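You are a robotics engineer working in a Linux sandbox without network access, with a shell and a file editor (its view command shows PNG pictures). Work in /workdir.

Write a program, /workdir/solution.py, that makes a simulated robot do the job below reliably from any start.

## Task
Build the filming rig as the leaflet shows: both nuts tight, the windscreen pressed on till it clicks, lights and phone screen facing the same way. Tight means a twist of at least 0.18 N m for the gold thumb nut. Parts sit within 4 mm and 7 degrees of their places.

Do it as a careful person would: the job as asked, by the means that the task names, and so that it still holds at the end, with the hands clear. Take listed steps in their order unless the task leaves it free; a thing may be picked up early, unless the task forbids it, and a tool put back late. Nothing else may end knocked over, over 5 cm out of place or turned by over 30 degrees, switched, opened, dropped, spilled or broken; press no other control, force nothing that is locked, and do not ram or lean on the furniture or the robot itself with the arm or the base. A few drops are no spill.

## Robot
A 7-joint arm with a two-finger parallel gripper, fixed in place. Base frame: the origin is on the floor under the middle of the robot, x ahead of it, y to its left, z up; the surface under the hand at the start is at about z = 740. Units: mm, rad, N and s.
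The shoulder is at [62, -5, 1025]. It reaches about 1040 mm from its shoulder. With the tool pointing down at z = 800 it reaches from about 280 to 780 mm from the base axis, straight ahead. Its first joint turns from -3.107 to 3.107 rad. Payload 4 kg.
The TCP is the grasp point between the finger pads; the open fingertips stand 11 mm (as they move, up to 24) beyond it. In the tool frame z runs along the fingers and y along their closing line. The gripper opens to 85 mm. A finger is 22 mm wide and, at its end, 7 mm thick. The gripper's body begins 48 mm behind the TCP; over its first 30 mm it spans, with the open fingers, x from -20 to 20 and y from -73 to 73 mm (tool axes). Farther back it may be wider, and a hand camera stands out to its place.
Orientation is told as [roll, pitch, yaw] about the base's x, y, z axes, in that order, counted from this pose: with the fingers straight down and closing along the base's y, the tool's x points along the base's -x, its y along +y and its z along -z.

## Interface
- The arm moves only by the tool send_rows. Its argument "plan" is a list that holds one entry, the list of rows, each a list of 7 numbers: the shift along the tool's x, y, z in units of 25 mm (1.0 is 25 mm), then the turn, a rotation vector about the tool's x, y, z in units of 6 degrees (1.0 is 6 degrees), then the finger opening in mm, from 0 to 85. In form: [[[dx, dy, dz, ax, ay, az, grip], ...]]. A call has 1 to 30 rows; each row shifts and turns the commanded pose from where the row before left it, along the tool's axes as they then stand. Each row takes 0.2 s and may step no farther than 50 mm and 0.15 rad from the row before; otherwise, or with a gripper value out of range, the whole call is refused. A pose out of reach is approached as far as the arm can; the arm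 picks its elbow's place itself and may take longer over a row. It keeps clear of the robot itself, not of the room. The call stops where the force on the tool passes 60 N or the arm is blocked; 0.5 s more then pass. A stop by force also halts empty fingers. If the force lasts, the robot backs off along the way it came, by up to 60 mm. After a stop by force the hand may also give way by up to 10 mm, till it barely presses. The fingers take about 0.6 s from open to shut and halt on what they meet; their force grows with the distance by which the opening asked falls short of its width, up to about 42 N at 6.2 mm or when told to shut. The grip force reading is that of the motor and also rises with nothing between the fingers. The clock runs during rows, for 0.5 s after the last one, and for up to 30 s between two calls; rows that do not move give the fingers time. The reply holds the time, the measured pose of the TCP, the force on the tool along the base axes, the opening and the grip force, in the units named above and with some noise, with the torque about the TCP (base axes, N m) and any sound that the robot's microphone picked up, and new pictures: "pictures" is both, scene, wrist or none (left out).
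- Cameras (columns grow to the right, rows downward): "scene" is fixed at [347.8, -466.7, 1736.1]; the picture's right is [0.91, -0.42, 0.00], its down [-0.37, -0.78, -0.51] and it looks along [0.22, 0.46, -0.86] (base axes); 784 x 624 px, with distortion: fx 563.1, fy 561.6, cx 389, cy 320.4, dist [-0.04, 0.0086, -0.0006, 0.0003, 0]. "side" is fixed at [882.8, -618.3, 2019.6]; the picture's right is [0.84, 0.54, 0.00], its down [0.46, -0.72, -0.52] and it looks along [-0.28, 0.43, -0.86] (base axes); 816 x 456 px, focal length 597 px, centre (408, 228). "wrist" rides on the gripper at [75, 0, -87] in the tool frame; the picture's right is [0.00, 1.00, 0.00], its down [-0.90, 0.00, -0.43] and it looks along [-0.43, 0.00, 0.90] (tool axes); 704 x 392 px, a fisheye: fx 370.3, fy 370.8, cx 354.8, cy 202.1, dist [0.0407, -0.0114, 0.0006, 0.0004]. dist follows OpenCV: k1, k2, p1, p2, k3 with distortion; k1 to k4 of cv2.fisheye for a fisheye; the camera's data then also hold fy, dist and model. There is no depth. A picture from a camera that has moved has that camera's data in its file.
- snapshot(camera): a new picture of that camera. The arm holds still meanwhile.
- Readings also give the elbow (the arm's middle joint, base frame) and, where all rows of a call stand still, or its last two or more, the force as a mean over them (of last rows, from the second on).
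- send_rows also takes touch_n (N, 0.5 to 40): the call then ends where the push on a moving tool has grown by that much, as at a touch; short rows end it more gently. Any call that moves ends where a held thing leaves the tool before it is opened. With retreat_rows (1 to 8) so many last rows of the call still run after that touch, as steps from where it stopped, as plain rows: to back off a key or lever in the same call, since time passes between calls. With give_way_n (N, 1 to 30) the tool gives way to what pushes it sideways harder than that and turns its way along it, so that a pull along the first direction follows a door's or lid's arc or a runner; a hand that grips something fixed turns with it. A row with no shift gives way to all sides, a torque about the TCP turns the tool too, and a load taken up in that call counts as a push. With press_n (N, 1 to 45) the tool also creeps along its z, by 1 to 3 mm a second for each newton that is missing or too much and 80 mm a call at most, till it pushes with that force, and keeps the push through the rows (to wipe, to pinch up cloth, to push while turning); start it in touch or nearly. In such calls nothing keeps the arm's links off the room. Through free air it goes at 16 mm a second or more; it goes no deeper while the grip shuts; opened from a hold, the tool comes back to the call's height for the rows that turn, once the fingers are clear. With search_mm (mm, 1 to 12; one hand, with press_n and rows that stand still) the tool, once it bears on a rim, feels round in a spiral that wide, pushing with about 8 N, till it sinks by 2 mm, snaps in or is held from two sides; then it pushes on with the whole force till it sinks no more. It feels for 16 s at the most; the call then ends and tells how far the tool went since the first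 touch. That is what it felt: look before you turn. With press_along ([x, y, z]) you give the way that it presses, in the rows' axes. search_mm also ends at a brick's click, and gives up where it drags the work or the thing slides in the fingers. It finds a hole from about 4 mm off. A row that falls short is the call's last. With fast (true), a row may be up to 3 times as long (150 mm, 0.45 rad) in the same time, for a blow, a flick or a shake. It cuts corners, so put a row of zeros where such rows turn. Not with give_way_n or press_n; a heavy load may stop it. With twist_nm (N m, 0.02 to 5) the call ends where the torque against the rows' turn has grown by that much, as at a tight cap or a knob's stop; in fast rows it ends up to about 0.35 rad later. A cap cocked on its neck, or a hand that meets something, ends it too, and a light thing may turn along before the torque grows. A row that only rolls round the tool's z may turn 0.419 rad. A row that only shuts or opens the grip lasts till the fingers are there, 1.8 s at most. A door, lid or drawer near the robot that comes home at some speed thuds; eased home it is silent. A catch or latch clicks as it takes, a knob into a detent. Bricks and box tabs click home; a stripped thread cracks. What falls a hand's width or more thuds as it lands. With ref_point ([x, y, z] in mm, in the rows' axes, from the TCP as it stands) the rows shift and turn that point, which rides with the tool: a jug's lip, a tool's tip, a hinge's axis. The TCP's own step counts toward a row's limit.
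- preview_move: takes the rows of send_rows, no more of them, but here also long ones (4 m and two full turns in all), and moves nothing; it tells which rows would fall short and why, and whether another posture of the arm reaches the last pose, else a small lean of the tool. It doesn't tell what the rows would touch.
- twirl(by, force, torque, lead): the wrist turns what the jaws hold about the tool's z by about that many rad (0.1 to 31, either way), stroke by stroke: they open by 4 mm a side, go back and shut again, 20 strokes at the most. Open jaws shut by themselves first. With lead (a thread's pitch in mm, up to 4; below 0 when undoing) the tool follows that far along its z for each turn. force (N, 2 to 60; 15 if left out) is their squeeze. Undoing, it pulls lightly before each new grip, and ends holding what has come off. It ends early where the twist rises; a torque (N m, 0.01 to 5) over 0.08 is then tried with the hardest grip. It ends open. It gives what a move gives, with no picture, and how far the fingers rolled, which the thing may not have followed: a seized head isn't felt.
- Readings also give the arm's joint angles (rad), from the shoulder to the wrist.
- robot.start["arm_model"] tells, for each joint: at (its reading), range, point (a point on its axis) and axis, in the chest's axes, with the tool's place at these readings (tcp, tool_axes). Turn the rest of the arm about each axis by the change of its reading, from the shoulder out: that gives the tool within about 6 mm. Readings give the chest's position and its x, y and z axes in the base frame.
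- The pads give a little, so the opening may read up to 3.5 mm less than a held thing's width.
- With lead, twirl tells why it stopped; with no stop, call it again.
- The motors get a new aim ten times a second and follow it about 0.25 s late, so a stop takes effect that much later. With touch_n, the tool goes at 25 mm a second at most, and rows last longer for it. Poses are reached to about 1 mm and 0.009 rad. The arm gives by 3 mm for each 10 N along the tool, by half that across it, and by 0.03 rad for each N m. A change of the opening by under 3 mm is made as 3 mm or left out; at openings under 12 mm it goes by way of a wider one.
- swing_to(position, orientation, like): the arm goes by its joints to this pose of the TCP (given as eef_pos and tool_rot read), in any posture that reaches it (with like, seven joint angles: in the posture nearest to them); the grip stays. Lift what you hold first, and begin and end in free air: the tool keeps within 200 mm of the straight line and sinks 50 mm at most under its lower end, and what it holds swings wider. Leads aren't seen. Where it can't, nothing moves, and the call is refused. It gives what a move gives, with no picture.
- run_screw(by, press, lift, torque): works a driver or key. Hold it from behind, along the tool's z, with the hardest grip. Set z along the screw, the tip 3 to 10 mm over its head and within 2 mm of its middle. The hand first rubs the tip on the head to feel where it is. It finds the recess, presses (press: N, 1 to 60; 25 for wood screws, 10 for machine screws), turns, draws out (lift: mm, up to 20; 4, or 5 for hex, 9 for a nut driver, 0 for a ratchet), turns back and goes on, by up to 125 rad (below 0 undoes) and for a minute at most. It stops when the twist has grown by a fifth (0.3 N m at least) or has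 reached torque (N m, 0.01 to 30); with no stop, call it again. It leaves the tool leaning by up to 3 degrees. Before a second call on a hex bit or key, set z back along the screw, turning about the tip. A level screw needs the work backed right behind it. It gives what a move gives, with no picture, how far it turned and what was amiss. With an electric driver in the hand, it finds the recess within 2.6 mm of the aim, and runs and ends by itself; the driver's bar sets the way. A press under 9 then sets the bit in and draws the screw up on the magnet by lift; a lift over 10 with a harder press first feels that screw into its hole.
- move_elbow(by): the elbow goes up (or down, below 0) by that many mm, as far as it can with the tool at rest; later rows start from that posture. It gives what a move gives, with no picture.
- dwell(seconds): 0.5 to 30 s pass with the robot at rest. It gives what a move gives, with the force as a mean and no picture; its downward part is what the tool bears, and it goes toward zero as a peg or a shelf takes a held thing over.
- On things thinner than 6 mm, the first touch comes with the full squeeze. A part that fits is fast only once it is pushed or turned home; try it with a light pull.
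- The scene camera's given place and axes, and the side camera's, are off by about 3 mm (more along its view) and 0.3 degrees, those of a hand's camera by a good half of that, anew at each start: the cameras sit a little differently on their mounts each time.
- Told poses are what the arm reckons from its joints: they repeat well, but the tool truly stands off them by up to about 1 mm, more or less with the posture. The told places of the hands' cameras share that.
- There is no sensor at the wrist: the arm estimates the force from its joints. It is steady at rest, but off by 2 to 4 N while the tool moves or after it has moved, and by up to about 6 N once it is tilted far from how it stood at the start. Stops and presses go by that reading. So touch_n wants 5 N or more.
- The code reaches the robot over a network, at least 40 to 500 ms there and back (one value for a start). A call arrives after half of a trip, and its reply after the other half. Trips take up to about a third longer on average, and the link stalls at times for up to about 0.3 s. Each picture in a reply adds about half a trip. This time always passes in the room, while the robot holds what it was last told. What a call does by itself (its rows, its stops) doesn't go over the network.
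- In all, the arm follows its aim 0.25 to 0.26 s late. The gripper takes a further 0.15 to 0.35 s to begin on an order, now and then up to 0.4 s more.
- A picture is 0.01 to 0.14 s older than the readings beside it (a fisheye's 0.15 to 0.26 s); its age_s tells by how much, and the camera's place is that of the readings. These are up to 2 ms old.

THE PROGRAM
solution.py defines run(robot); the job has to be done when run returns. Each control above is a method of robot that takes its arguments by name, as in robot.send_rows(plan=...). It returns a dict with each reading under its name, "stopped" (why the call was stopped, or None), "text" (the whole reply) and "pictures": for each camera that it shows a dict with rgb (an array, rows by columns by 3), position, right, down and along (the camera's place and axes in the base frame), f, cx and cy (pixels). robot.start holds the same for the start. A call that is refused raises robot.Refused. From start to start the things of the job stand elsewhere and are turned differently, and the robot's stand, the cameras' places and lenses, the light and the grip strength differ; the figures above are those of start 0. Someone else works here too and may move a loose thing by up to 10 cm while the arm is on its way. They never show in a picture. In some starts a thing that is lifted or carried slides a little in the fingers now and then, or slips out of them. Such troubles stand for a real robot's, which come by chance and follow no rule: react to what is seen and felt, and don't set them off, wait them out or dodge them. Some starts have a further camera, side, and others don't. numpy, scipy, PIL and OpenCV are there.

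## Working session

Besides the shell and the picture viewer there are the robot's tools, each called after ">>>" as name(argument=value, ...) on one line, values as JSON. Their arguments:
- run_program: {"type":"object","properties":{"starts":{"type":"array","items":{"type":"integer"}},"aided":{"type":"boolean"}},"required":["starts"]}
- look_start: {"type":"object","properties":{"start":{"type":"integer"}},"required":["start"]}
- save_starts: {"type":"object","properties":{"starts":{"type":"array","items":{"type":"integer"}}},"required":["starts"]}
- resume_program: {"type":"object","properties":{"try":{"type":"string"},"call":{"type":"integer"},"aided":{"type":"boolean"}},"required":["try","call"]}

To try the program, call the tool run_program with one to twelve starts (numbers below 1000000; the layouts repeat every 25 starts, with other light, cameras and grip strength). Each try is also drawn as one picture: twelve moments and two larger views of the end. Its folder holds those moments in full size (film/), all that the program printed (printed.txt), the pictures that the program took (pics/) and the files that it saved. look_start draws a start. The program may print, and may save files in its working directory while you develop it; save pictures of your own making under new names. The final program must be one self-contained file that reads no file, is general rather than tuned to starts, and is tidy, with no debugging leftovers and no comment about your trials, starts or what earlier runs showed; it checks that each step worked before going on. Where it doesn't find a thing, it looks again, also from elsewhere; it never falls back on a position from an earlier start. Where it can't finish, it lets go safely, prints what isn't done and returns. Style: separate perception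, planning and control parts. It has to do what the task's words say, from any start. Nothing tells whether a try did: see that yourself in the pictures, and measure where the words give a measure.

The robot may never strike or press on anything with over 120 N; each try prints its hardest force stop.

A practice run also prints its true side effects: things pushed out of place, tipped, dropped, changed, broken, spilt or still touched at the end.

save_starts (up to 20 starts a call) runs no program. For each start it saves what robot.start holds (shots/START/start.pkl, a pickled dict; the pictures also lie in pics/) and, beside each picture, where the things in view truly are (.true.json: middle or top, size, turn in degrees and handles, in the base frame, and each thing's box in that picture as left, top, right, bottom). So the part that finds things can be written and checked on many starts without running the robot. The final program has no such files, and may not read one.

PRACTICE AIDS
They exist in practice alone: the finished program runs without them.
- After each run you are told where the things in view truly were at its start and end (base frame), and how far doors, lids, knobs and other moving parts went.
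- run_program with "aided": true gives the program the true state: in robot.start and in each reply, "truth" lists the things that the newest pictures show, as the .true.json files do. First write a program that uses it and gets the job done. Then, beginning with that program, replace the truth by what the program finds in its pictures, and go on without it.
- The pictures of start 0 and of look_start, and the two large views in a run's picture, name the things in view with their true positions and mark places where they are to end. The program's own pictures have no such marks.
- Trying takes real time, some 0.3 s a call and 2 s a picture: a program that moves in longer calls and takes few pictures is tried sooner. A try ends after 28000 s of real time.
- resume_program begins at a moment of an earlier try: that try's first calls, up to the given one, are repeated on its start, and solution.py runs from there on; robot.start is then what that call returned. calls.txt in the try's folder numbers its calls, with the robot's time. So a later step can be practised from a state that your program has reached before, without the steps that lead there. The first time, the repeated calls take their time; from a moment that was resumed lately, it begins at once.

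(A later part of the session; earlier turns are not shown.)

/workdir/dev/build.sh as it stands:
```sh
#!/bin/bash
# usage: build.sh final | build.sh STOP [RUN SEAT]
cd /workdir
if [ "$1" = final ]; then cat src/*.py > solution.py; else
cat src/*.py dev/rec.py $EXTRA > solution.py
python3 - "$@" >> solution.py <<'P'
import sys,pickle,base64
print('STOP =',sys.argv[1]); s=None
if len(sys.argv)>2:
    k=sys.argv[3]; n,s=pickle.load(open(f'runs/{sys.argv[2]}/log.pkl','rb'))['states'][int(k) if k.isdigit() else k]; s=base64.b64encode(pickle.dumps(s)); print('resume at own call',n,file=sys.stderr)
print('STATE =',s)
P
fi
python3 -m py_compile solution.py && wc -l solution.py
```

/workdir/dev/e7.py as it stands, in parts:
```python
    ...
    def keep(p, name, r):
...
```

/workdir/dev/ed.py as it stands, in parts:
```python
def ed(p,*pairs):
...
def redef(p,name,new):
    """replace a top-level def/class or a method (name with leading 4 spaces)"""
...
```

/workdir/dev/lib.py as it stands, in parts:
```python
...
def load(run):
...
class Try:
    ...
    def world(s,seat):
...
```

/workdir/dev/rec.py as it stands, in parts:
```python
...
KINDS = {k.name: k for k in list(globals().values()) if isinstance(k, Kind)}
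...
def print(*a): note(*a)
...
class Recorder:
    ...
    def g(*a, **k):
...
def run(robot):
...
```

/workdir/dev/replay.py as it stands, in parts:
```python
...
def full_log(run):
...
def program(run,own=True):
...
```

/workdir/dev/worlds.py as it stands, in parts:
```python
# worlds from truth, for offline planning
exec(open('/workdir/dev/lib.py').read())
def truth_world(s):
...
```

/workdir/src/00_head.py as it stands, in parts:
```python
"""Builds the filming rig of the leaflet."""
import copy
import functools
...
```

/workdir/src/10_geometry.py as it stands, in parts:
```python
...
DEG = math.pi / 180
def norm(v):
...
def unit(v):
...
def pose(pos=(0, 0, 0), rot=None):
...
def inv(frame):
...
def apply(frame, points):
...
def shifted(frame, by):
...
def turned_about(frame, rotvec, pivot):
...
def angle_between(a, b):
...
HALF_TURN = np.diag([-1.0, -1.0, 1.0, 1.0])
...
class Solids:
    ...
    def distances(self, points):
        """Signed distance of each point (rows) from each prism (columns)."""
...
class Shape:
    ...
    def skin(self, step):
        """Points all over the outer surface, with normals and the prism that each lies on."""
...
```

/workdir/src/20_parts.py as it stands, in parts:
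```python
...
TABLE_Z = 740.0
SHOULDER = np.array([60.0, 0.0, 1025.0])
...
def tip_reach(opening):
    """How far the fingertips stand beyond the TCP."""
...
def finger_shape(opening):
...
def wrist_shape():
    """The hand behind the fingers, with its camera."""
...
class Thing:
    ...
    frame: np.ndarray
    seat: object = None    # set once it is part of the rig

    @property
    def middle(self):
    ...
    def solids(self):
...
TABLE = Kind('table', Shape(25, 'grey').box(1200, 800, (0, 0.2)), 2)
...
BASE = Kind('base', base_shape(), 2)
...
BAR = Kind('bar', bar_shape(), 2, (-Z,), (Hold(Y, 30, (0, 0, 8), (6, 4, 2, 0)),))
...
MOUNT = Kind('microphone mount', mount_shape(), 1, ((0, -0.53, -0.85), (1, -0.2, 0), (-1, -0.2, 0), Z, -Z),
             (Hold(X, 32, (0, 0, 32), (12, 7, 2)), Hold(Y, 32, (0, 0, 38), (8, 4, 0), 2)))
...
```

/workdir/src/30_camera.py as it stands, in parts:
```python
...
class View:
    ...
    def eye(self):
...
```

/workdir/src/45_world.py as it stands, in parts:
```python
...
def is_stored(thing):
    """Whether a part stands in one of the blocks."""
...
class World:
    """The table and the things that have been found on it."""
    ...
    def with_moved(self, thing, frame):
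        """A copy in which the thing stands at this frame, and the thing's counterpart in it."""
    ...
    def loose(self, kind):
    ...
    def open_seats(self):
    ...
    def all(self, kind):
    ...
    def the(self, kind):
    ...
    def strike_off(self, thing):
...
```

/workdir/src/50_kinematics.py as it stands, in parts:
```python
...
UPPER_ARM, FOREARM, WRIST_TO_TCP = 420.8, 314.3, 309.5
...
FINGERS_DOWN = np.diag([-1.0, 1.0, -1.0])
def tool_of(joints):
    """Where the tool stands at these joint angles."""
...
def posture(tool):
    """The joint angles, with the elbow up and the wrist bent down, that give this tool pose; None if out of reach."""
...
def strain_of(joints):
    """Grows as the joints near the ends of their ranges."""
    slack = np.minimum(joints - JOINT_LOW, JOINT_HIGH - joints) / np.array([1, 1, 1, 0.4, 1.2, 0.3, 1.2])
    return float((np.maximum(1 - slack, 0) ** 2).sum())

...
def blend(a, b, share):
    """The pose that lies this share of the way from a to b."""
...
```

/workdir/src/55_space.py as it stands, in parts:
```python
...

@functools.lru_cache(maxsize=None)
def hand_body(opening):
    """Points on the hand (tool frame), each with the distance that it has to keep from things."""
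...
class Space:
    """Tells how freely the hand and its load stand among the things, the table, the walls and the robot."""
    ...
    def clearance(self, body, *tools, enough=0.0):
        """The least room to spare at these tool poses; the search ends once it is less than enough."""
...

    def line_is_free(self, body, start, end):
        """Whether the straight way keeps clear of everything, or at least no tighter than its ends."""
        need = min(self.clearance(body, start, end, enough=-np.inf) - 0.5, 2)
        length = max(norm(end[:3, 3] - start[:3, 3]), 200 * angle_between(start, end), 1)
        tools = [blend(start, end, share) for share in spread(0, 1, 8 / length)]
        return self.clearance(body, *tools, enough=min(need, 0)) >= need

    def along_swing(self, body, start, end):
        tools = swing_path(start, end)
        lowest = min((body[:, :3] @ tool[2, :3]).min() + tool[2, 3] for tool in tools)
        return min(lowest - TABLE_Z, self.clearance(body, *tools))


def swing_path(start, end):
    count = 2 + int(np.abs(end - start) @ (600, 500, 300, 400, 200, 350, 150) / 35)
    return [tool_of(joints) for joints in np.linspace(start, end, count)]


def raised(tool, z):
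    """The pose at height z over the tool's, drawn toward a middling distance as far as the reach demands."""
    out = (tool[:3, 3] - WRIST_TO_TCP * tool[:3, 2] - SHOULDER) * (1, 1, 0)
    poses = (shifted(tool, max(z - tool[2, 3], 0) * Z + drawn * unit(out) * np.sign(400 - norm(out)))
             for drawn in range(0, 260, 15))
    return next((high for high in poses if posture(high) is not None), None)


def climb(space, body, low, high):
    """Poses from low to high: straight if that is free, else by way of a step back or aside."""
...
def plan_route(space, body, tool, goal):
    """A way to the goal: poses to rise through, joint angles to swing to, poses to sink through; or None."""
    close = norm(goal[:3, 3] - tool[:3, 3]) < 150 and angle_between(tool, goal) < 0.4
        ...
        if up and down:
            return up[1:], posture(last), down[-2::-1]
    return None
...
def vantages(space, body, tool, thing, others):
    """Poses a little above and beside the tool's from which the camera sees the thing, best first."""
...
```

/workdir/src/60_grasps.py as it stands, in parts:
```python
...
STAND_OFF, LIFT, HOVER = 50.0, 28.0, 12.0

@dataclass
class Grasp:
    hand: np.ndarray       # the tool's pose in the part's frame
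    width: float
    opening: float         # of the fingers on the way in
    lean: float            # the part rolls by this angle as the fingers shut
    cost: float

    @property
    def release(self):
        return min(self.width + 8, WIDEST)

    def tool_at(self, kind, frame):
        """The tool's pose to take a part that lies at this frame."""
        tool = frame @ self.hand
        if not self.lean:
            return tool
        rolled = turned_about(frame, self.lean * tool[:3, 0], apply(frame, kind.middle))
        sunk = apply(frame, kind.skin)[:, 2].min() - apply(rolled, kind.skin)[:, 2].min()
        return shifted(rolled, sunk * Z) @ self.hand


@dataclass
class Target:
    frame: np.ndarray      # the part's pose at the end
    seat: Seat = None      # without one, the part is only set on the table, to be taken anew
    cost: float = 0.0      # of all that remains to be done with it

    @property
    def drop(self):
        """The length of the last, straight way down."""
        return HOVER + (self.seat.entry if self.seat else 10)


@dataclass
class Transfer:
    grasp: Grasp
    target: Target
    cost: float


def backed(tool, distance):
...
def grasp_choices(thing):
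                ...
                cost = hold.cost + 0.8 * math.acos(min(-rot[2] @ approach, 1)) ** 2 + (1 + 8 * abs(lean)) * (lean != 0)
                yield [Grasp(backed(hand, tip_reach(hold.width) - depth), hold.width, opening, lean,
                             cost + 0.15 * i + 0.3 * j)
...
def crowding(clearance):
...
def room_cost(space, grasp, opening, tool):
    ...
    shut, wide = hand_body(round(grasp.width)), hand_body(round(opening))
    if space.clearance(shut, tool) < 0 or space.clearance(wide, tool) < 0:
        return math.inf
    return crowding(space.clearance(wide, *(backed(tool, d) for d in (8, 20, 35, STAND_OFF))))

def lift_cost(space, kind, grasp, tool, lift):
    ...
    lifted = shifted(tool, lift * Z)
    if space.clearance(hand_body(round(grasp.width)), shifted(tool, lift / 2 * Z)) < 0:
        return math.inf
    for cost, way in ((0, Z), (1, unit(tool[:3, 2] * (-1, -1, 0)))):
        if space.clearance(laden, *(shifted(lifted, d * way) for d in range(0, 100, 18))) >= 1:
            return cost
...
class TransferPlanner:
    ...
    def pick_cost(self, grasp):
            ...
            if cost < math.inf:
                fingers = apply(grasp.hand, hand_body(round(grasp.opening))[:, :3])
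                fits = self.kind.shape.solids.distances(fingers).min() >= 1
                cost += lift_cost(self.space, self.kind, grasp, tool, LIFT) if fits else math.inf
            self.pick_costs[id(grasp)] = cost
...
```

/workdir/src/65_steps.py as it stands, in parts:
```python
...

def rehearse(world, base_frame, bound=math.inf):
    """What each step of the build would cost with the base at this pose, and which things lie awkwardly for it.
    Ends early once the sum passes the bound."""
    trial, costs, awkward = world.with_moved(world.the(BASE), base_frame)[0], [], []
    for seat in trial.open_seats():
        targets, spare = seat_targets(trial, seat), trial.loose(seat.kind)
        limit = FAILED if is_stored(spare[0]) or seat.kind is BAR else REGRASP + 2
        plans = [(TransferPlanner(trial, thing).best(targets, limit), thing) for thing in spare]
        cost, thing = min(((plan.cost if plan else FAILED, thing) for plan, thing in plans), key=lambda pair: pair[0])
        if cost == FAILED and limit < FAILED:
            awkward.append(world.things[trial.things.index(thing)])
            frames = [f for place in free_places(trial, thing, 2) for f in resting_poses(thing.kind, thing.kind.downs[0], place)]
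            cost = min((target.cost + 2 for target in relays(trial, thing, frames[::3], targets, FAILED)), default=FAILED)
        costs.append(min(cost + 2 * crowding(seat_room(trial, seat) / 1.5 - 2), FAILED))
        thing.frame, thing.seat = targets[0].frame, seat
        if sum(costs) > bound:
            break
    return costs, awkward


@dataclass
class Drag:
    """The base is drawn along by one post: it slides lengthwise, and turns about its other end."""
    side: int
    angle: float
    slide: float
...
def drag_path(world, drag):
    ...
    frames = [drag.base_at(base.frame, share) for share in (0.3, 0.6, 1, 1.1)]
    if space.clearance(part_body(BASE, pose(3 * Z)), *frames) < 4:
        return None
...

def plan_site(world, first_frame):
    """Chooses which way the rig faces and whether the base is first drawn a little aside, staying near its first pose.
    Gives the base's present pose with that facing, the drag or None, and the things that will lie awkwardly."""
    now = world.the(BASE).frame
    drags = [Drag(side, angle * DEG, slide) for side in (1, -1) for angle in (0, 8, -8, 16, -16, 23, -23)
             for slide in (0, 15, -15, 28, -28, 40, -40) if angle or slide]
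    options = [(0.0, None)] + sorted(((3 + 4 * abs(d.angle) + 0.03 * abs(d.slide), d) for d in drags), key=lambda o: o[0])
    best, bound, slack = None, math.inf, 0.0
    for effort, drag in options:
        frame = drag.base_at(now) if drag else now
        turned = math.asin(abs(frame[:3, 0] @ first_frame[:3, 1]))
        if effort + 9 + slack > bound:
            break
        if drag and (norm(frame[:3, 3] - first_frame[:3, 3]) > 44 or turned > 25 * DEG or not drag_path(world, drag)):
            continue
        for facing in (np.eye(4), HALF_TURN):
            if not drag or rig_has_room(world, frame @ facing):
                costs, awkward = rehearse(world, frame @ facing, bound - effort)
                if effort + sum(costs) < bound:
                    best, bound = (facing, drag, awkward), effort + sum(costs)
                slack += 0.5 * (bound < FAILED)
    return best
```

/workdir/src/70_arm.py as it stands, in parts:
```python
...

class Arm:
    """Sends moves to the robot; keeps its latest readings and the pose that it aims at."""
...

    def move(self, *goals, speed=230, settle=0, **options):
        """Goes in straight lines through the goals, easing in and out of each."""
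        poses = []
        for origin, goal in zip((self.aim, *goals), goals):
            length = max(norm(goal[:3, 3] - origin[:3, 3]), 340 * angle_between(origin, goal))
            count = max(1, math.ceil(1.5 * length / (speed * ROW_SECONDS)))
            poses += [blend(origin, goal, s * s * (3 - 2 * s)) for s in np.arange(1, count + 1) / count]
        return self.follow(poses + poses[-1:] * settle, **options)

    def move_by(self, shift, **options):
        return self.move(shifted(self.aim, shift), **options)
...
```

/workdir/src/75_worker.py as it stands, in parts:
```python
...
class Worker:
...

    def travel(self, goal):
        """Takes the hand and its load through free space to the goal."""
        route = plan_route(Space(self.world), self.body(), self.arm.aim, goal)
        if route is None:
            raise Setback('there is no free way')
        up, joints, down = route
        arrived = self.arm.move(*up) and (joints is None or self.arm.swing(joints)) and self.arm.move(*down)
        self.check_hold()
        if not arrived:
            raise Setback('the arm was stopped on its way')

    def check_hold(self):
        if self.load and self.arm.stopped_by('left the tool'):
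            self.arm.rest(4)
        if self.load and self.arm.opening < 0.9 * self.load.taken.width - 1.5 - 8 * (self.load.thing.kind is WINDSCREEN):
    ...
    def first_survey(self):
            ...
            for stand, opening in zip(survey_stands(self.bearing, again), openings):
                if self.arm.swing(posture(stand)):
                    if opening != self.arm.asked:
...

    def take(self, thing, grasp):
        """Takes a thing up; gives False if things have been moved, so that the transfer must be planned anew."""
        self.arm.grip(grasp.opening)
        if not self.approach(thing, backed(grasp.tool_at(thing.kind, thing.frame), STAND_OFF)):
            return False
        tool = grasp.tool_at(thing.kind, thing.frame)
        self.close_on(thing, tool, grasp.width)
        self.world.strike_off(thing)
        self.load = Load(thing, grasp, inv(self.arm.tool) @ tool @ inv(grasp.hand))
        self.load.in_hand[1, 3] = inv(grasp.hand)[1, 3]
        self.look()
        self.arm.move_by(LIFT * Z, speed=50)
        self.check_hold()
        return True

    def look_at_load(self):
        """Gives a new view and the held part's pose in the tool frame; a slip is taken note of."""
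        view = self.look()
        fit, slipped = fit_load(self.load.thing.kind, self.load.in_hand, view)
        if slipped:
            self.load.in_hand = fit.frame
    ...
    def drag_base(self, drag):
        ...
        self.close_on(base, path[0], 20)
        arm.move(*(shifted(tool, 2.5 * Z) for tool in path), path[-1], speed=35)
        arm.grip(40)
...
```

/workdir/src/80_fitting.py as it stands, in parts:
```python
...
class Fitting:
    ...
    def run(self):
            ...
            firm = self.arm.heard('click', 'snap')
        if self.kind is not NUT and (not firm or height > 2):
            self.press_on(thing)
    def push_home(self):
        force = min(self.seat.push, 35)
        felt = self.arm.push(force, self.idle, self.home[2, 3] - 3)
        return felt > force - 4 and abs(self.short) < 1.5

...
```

```bash
cd /workdir; cat > tmp/e.py <<'E'
import sys; sys.path.insert(0,'/workdir/dev')
from ed import *
redef('src/70_arm.py','    move','''
    def move(self, *goals, speed=230, settle=0, **options):
        """Goes in straight lines through the goals, easing in and out of each."""
        poses = [p for leg in zip((self.aim, *goals), goals) for p in paced(leg, speed)]
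        return self.follow(poses + poses[-1:] * settle, **options)

    def glide(self, path, speed=230):
        """Goes along a path without halting at its poses."""
        return self.follow(paced([self.aim, *path], speed))
''')
redef('src/70_arm.py','    swing','''
    def swing(self, start, end, is_clear=None):
        """Goes from one posture to another: by the joints where that is clear and allowed, else by rows the same way."""
        hops = math.ceil(np.abs((end - start) / (1.1, 1, 1, 1, 1.4, 0.9, 2.2)).max() + 1e-6)
        stops = np.linspace(start, end, hops + 1)
        for before, stop in zip(stops, stops[1:]):
            tool, arrived = tool_of(stop), None
            if not is_clear or is_clear(self.joints, stop):
                angles = Rotation.from_matrix(tool[:3, :3] @ FINGERS_DOWN).as_euler('xyz')
                with contextlib.suppress(self.robot.Refused):
                    arrived = self.note(self.robot.swing_to(position=(tool[:3, 3] - self.bias).tolist(),
                                                            orientation=angles.tolist(), like=stop.tolist()), tool)
            if not (self.glide(swing_path(before, stop)[1:]) if arrived is None else arrived):
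                return False
        return True
''')
ed('src/70_arm.py','''class Arm:''','''def paced(path, speed):
    """A pose for each row along a path, starting and ending gently."""
    legs = [max(norm(b[:3, 3] - a[:3, 3]), 340 * angle_between(a, b), 1e-6) for a, b in zip(path, path[1:])]
    count = math.ceil(1.5 * sum(legs) / (speed * ROW_SECONDS))
    time = np.arange(1, count + 1) / count
    stations = np.interp(time ** 2 * (3 - 2 * time) * sum(legs), np.cumsum([0, *legs]), np.arange(len(path)))
    return [blend(path[i], path[i + 1], s - i) for s, i in zip(stations, np.minimum(stations.astype(int), len(legs) - 1))]


class Arm:''')
ed('src/00_head.py','import copy','import contextlib\nimport copy')
redef('src/75_worker.py','    travel','''
    def travel(self, goal):
        """Takes the hand and its load through free space to the goal."""
        arm, space, body = self.arm, Space(self.world), self.body()
        route = plan_route(space, body, arm.aim, goal)
        if route is None:
            raise Setback('there is no free way')
        up, postures, down = route
        arrived = (arm.move(*up) and (not postures or arm.swing(*postures, functools.partial(space.may_swing, body)))
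                   and arm.move(*down))
        self.check_hold()
        if not arrived:
            raise Setback('the arm was stopped on its way')
''')
ed('src/75_worker.py','self.arm.swing(posture(stand))','self.arm.swing(self.arm.joints, posture(stand))',
'arm.move(*(shifted(tool, 2.5 * Z) for tool in path), path[-1], speed=35)','arm.glide([shifted(tool, 2.5 * Z) for tool in path] + path[-1:], speed=30)')
ed('src/55_space.py','return up[1:], posture(last), down[-2::-1]','return up[1:], (posture(first), posture(last)), down[-2::-1]',
'joint angles to swing to,','two postures to swing between,',
'''        return min(lowest - TABLE_Z, self.clearance(body, *tools))
''','''        return min(lowest - TABLE_Z, self.clearance(body, *tools))

    def may_swing(self, body, start, end):
        """Whether a swing by the joints keeps clear of everything and does not sag."""
        heights = [tool[2, 3] for tool in swing_path(start, end)]
        return min(heights) > min(heights[0], heights[-1]) - 40 and self.along_swing(body, start, end) > 6
''')
ed('src/50_kinematics.py','''    """Grows as the joints near the ends of their ranges."""''','''    """Grows as the joints near the ends of their ranges, and as the wrist straightens or bends outward."""''',
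'1.2, 0.3, 1.2])','1.2, 0.45, 1.2])',
'return float((np.maximum(1 - slack, 0) ** 2).sum())','return float(np.maximum(1 - slack, 0) ** 2 @ (1, 1, 1, 1, 1, 2.5, 1) + 2 * max(abs(joints[4]) - 1.4, 0))')
redef('src/65_steps.py','plan_site','''
def plan_site(world, first_frame):
    """Chooses which way the rig faces and whether the base is first drawn a little aside, staying near its first pose.
    Gives the turn of the base's frame for that facing, the drag or None, and the things that will lie awkwardly."""
    now = world.the(BASE).frame
    drags = [Drag(side, angle * DEG, slide) for side in (1, -1) for angle in (0, 10, -10, 17, -17, 24, -24)
             for slide in (0, 15, -15, 28, -28, 40, -40) if angle or slide]
    best, bound, workable = None, math.inf, 0
    for drag in [None] + sorted(drags, key=lambda drag: 4 * abs(drag.angle) + 0.03 * abs(drag.slide)):
        frame = drag.base_at(now) if drag else now
        if drag and (norm(frame[:3, 3] - first_frame[:3, 3]) > 44 or abs(frame[:3, 0] @ first_frame[:3, 1]) > 0.42):
            continue
        for facing in (np.eye(4), HALF_TURN):
            if not drag or (rig_has_room(world, frame @ facing) and drag_path(world, drag)):
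                costs, awkward = rehearse(world, frame @ facing, bound)
                if sum(costs) + 3 * bool(drag) < bound:
                    best, bound = (facing, drag, awkward), sum(costs) + 3 * bool(drag)
                workable += 1 if bound < FAILED else 0.2
        if bound < 28 or workable >= 5:
            break
    return best
''')
E
python3 tmp/e.py; cat > tmp/c3.py <<'E'
exec(open('/workdir/dev/lib.py').read())
A=Try('016_start1');W=A.world(0);t=W.the(MOUNT)
x=plan_transfer(W,t);g=x.grasp;ready=backed(g.tool_at(t.kind,t.frame),50);print(g,ready,posture(ready))
S=Space(W);B=hand_body(round(g.opening));V=vantages(S,B,ready,t,W.solids(t));T=tool_of(np.array(A.L[55][2]['joint angles']));print(T,posture(T))
for v in V+[ready]:
    print(v[:3,3],posture(v),plan_route(S,B,T,v) is not None,[raised(v,z) is not None for z in range(850,1200,50)])
import cProfile,pstats
exec(open('dev/worlds.py').read().split("if __name__")[0].split('\n',2)[2])
W=truth_world(5);cProfile.run('print(plan_site(W,W.the(BASE).frame)[1])','tmp/prof');pstats.Stats('tmp/prof').sort_stats('cumtime').print_stats(22)
E
export OMP_NUM_THREADS=1 OPENBLAS_NUM_THREADS=1; python3 tmp/c3.py | cut -c1-150; sort -n tmp/w.txt | tail -5
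```

```text
Grasp(hand=array([[ 0.  , -1.  ,  0.  ,  0.  ],
       [-0.61, -0.  , -0.79, 17.27],
       [ 0.79, -0.  , -0.61, 45.26],
       [ 0.  ,  0.  ,  0.  ,  1.  ]]), width=32, opening=48, lean=-0.20943951023931956, cost=3.0782603401077977) [[   0.93   -0.16    0.32  543.97]
 [  -0.09   -0.97   -0.24 -173.03]
 [   0.35    0.19   -0.92  848.75]
 [   0.      0.      0.      1.  ]] [-0.25  0.53  0.    1.99  0.58  0.28 -0.41]
[[   0.33    0.94   -0.09  321.55]
 [   0.91   -0.34   -0.24 -347.17]
 [  -0.25    0.     -0.97  814.46]
 [   0.      0.      0.      1.  ]] [-0.76  0.57  0.    2.    0.49  0.51  1.55]
[ 555.6  -104.01  888.75] [-0.08  0.45  0.    1.94  0.52  0.44 -0.5 ] True [True, True, True, True, True, True, True]
[ 555.6  -104.01  923.75] [-0.08  0.39  0.    1.9   0.43  0.54 -0.39] True [True, True, True, True, True, True, True]
[ 555.6  -104.01  863.75] [-0.08  0.5   0.    1.97  0.62  0.38 -0.6 ] True [True, True, True, True, True, True, True]
[ 551.45 -128.66  888.75] [-0.14  0.45  0.    1.95  0.49  0.42 -0.41] True [True, True, True, True, True, True, True]
[ 543.97 -173.03  848.75] [-0.25  0.53  0.    1.99  0.58  0.28 -0.41] True [True, True, True, True, True, True, True]
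Drag(side=-1, angle=-0.17453292519943295, slide=0)
Thu Dec 31 14:14:21 2026    tmp/prof

         43115405 function calls (42787997 primitive calls) in 168.796 seconds

   Ordered by: cumulative time
   List reduced from 238 to 22 due to restriction <22>

   ncalls  tottime  percall  cumtime  percall filename:lineno(function)
        1    0.000    0.000  168.817  168.817 {built-in method builtins.exec}
        1    0.000    0.000  168.817  168.817 <string>:1(<module>)
        1    0.000    0.000  168.817  168.817 /workdir/src/65_steps.py:157(plan_site)
        4    0.026    0.006  168.718   42.180 /workdir/src/65_steps.py:99(rehearse)
       80    0.223    0.003  158.994    1.987 /workdir/src/60_grasps.py:149(best)
   122798   28.284    0.000  142.214    0.001 /workdir/src/55_space.py:42(clearance)
        4    0.026    0.006  138.130   34.532 /workdir/src/65_steps.py:44(relays)
    62321    0.232    0.000  102.476    0.002 /workdir/src/60_grasps.py:138(pick_cost)
    20502    0.480    0.000   75.025    0.004 /workdir/src/60_grasps.py:86(lift_cost)
    30681    0.258    0.000   72.938    0.002 /workdir/src/60_grasps.py:78(room_cost)
    12027    0.094    0.000   53.672    0.004 /workdir/src/60_grasps.py:108(placing_cost)
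  4612237   49.383    0.000   49.383    0.000 {method 'reduce' of 'numpy.ufunc' objects}
   223907   27.176    0.000   32.218    0.000 /workdir/src/10_geometry.py:131(distances)
   245639   14.855    0.000   27.472    0.000 /workdir/src/55_space.py:35(overstep)
  1231269    0.628    0.000   20.636    0.000 {method 'min' of 'numpy.ndarray' objects}
  1292114    0.673    0.000   17.491    0.000 {method 'max' of 'numpy.ndarray' objects}
   268184    1.652    0.000   10.786    0.000 /workdir/src/10_geometry.py:9(norm)
       80    0.124    0.002    9.472    0.118 /workdir/src/60_grasps.py:127(__init__)
   268184    0.162    0.000    9.081    0.000 {method 'sum' of 'numpy.ndarray' objects}


19 front -154 0.5 0.4 0.0 5.5 0.3 5.5 0.2 0.1 0.0 0.6 0.1 0.2 0.1 9+4s   | thumb nut 3.6 | fill light 9.0 5.4
21 front   97 0.1 3.6 0.0 0.1 0.3 2.2 1.3 0.2 0.0 0.4 0.1 0.2 0.5 280+3s (-1, 8, 0) 
22 front  -21 0.1 0.5 0.0 0.0 0.4 5.5 0.1 0.6 0.0 0.7 0.6 0.2 2.7 30+5s (1, 10, 0)  | fill light 8.9 5.2
23 front -161 5.8 0.4 0.0 5.5 1.4 0.4 0.1 0.1 3.6 0.2 0.5 0.2 0.2 10+6s   | battery 6.2 | thumb nut 3.6
24 front  -10 0.3 0.3 0.0 5.5 0.2 2.0 0.0 0.1 0.0 0.3 0.2 0.5 0.1 47+3s (-1, -10, 0)  | thumb nut 3.6
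```

```bash
cd /workdir; pkill -f worlds.py; cat > tmp/e.py <<'E'
import sys; sys.path.insert(0,'/workdir/dev')
from ed import *
s=open('/workdir/src/55_space.py').read()
a=s.index('@functools.lru_cache'); b=s.index('    def line_is_free')
s=s[:a]+'''@dataclass
class Body:
    """Points on something that moves, each with the distance that it has to keep; balls enclose groups of them."""
    points: np.ndarray
    keep: np.ndarray
    ball: np.ndarray       # of each point
    centres: np.ndarray
    radii: np.ndarray

    @staticmethod
    def of(points, keep):
        ball = np.unique(np.rint(points / 42), axis=0, return_inverse=True)[1].ravel()
        centres = np.array([points[ball == i].mean(0) for i in range(ball.max() + 1)])
        radii = np.zeros(len(centres))
        np.maximum.at(radii, ball, norm(points - centres[ball]) + keep)
        return Body(points, keep, ball, centres, radii)

    def moved(self, frame):
        return replace(self, points=apply(frame, self.points), centres=apply(frame, self.centres))

    def __add__(self, other):
        other = replace(other, ball=other.ball + len(self.radii))
        return Body(*(np.concatenate(pair) for pair in zip(vars(self).values(), vars(other).values())))


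@functools.lru_cache(maxsize=None)
def hand_body(opening):
    """The hand in the tool frame; the farther behind the fingertips, the more distance it keeps."""
    fingers, layers = finger_shape(opening), []
    for shape, step in ((fingers, 5), (fingers, 10), (wrist_shape(), 17)):
        points = shape.skin(step)[0]
        layers.append(points[(tip_reach(opening) - points[:, 2] < 37.5) == (step == 5)])
    points = np.vstack(layers)
    return Body.of(points, np.interp(tip_reach(opening) - points[:, 2], (0, 10, 40, 100, 200), (1, 1, 3, 8, 15)))


@functools.lru_cache(maxsize=None)
def part_body(kind):
    return Body.of(kind.skin, np.ones(len(kind.skin)))


def laden_body(opening, kind, in_hand):
    return hand_body(round(opening)) + part_body(kind).moved(in_hand)


class Space:
    """Tells how freely the hand and its load stand among the things, the table, the walls and the robot."""
    AMPLE = 30.0

    def __init__(self, world, *left_out):
        self.table, self.solids = world.table, world.solids(*left_out)
        reach = (np.abs(self.solids.rot) @ self.solids.half[..., None])[..., 0]
        self.low, self.high = self.solids.centre - reach, self.solids.centre + reach

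    def headroom(self, points):
        """How far the points are from the table, the walls round it and the robot's stand."""
        local = (points - self.table[:3, 3]) @ self.table[:3, :3]
        beyond = np.maximum(np.abs(local[:, 0]) - TABLE.size[0] / 2, local[:, 1] - TABLE.size[1] / 2)
        column = np.maximum(np.hypot(*(points[:, :2] - SHOULDER[:2]).T) - 95, points[:, 2] - SHOULDER[2] - 200)
        return np.minimum(np.minimum(points[:, 2] - TABLE_Z, 35 - beyond), column)

    def clearance(self, body, *tools, enough=0.0, ample=AMPLE):
        """The least room to spare at these tool poses, up to ample; the search ends once it is less than enough.
        The table, the walls and the stand count only where they are too near."""
        least = ample
        for tool in tools:
            centres = apply(tool, body.centres)
            close = (self.headroom(centres) < body.radii)[body.ball]
            overstep = (self.headroom(apply(tool, body.points[close])) - body.keep[close]).min(initial=0)
            least = min(least, overstep) if overstep < 0 else least
            reach = (body.radii + max(least, 0))[:, None]
            near = ((self.low < (centres + reach).max(0)) & (self.high > (centres - reach).min(0))).all(1)
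            if least >= enough and near.any():
                pairs = self.solids[near].distances(centres) < reach
                close, solids = pairs.any(1)[body.ball], self.solids[near][pairs.any(0)]
                if len(solids):
                    least = min(least, (solids.distances(apply(tool, body.points[close])) - body.keep[close, None]).min())
            if least < enough:
                break
        return least

'''+s[b:]
s=s.replace("(body[:, :3] @ tool[2, :3])","(body.points @ tool[2, :3])").replace("enough=-np.inf) - 0.5, 2)","enough=-np.inf, ample=3) - 0.5, 2)").replace("enough=min(need, 0)) >= need","enough=need, ample=3) >= need")
open('/workdir/src/55_space.py','w').write(s)
ed('src/60_grasps.py','hand_body(round(grasp.opening))[:, :3]','hand_body(round(grasp.opening)).points',
'space.clearance(shut, tool) < 0 or space.clearance(wide, tool) < 0','space.clearance(shut, tool, ample=0) < 0 or space.clearance(wide, tool, ample=0) < 0',
'for d in (8, 20, 35, STAND_OFF))))','for d in (8, 20, 35, STAND_OFF)), ample=10))',
'shifted(tool, lift / 2 * Z)) < 0','shifted(tool, lift / 2 * Z), ample=0) < 0',
'for d in range(0, 100, 18))) >= 1','for d in range(0, 100, 18)), enough=1, ample=1) >= 1',
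'''                fits = self.kind.shape.solids.distances(fingers).min() >= 1
''','''                fingers = fingers[(np.abs(fingers - self.kind.middle) < self.kind.size / 2 + 2).all(1)]
                fits = self.kind.shape.solids.distances(fingers).min(initial=1) >= 1
''')
ed('src/65_steps.py','part_body(BASE, pose(3 * Z))','part_body(BASE).moved(pose(3 * Z))')
redef('src/65_steps.py','rehearse','''
def rehearse(world, base_frame, bound=math.inf):
    """What each step of the build would cost with the base at this pose, and which things lie awkwardly for it.
    Ends early once the sum passes the bound."""
    trial, costs, awkward = world.with_moved(world.the(BASE), base_frame)[0], [], []
    for seat in trial.open_seats():
        targets, spare = seat_targets(trial, seat), trial.loose(seat.kind)
        cost, thing = 2 * crowding(seat_room(trial, seat) / 1.5 - 2), spare[0]
        if cost < FAILED:
            limit = FAILED if is_stored(thing) or seat.kind is BAR else REGRASP + 2
            plans = [(TransferPlanner(trial, thing).best(targets, limit), thing) for thing in spare]
            plan, thing = min(plans, key=lambda pair: pair[0].cost if pair[0] else FAILED)
            if not plan and limit < FAILED:
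                awkward.append(world.things[trial.things.index(thing)])
                frames = (frame for place in free_places(trial, thing, 2)
                          for frame in resting_poses(thing.kind, thing.kind.downs[0], place)[::3])
                plan = next((relay for frame in frames for relay in relays(trial, thing, [frame], targets, 10)), None)
                cost += 2
            cost += plan.cost if plan else FAILED
        costs.append(min(cost, FAILED))
        thing.frame, thing.seat = targets[0].frame, seat
        if sum(costs) > bound:
            break
    return costs, awkward
''')
E
python3 tmp/e.py; cat > tmp/c3.py <<'E'
import sys;sys.path.insert(0,'/workdir/dev')
from replay import *
G=program('016_start1');D=full_log('016_start1');globals().update({k:v for k,v in G.items() if k not in('print','__name__')})
st=D['states'][0][1];W=World(st['table'],[Thing(KINDS[n],f) for n,f,i in st['things']]);t=W.the(MOUNT)
x=plan_transfer(W,t);g=x.grasp;ready=backed(g.tool_at(t.kind,t.frame),50);print(g.cost,ready,posture(ready))
S=Space(W);B=hand_body(round(g.opening));V=vantages(S,B,ready,t,W.solids(t));T=tool_of(np.array(D['log'][55][2]['joint angles']))
for v in V+[ready]:
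    print(v[:3,3],posture(v),S.clearance(B,v),plan_route(S,B,T,v) is not None,[(raised(v,z) is not None) and (climb(S,B,v,raised(v,z)) is not None,round(S.along_swing(B,posture(raised(T,z)),posture(raised(v,z))))) for z in range(900,1300,80)])
E
export OMP_NUM_THREADS=1 OPENBLAS_NUM_THREADS=1; python3 tmp/c3.py | cut -c1-250; python3 dev/worlds.py 5 21
```

```text
2.867025329643297 [[  -0.88    0.19    0.44  540.06]
 [   0.08    0.96   -0.25 -174.89]
 [  -0.47   -0.18   -0.86  836.42]
 [   0.      0.      0.      1.  ]] [-0.28  0.54  0.    2.14  1.99  0.13  1.31]
[ 553.43 -106.18  876.42] [-0.08  0.45  0.    2.1   1.11  0.24  2.03] 30.0 False [(True, -3), (True, -2), False, False, False]
[ 553.43 -106.18  851.42] [-0.08  0.51  0.    2.12  1.46  0.22  1.68] 30.0 False [(True, -3), (True, -2), False, False, False]
[ 548.66 -130.72  876.42] [-0.15  0.45  0.    2.1   1.11  0.2   2.09] 30.0 False [(True, -1), (True, -4), False, False, False]
[ 548.66 -130.72  851.42] [-0.15  0.51  0.    2.13  1.52  0.18  1.67] 30.0 False [(True, -1), (True, -4), False, False, False]
[ 540.06 -174.89  836.42] [-0.28  0.54  0.    2.14  1.99  0.13  1.31] 20.15573643604831 False [(True, -1), False, False, False, False]
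5 front  -81 1.1 0.1 0.1 0.2 0.3 5.5 0.2 0.5 0.0 0.0 0.0 0.2 0.0 7+2s (-1, -10, 0)  | fill light 9.1 5.5
21 front  -81 0.1 4.1 0.0 0.1 0.4 9.8 1.2 0.5 0.1 0.2 0.5 0.2 0.3 52+1s (1, 10, 0)  | fill light 5.6
```

```bash
cd /workdir; cat > tmp/e.py <<'E'
import sys; sys.path.insert(0,'/workdir/dev')
from ed import *
redef('src/55_space.py','raised','''
def raised(tool, z):
    """The pose at height z over the tool's; drawn toward a middling distance, or turned, as far as the joints demand."""
    out = (tool[:3, 3] - WRIST_TO_TCP * tool[:3, 2] - SHOULDER) * (1, 1, 0)
    changes = sorted(itertools.product(range(0, 260, 15), (0, 0.3, -0.3, 0.7, -0.7)), key=lambda c: c[0] + 200 * abs(c[1]))
    poses = (shifted(turned_about(tool, yaw * Z, tool[:3, 3]),
                     max(z - tool[2, 3], 0) * Z + drawn * unit(out) * np.sign(400 - norm(out))) for drawn, yaw in changes)
    return next((high for high in poses if posture(high) is not None), None)
''')
ed('src/20_parts.py','''    seat: object = None    # set once it is part of the rig
''','''    seat: object = None    # set once it is part of the rig
    failed: tuple = ()     # tool poses, in its frame, of grasps that did not work
''')
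ed('src/60_grasps.py','''                yield [Grasp(''','''                cost += 3 * sum(angle_between(hand, failed) < 0.35 for failed in thing.failed)
                yield [Grasp(''')
redef('src/75_worker.py','    take','''
    def take(self, thing, grasp):
        """Takes a thing up; gives False if things have been moved, so that the transfer must be planned anew."""
        self.arm.grip(grasp.opening)
        try:
            if not self.approach(thing, backed(grasp.tool_at(thing.kind, thing.frame), STAND_OFF)):
                return False
            tool = grasp.tool_at(thing.kind, thing.frame)
            self.close_on(thing, tool, grasp.width)
        except Setback:
            thing.failed += (grasp.hand,)
            raise
        self.world.strike_off(thing)
        self.load = Load(thing, grasp, inv(self.arm.tool) @ tool @ inv(grasp.hand))
        self.load.in_hand[1, 3] = inv(grasp.hand)[1, 3]
        self.look()
        self.arm.move_by(LIFT * Z, speed=50)
        self.check_hold()
        return True
''')
ed('src/80_fitting.py','min(self.seat.push, 35)','min(self.seat.push, 25)','abs(self.short) < 1.5','abs(self.short) < 2','height > 2)','height > 2.5)')
E
python3 tmp/e.py; export OMP_NUM_THREADS=1 OPENBLAS_NUM_THREADS=1; python3 dev/worlds.py 1; dev/build.sh 99; python3 - <<'E'
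exec(open('/workdir/dev/lib.py').read())
a=pose((400,0,900),FINGERS_DOWN);print([p[:3,3] for p in paced([a,shifted(a,100*Z),shifted(a,100*Z+50*X)],230)],len(paced([a,a],30)))
E
(seq 0 24 | xargs -P2 -n1 python3 dev/worlds.py > tmp/w.txt 2>&1 &)
```

```text
1 front   -1 0.2 1.0 0.1 0.1 5.8 5.9 0.1 0.1 0.2 1.4 1.4 0.3 0.3 6+2s (1, 10, 0)  | microphone mount 8.7 | fill light 9.2 5.3
2403 solution.py
[array([400. ,   0. , 915.6]), array([400. ,   0. , 952.8]), array([400. ,   0. , 997.2]), array([ 434.4,    0. , 1000. ]), array([ 450.,    0., 1000.])] 1
```

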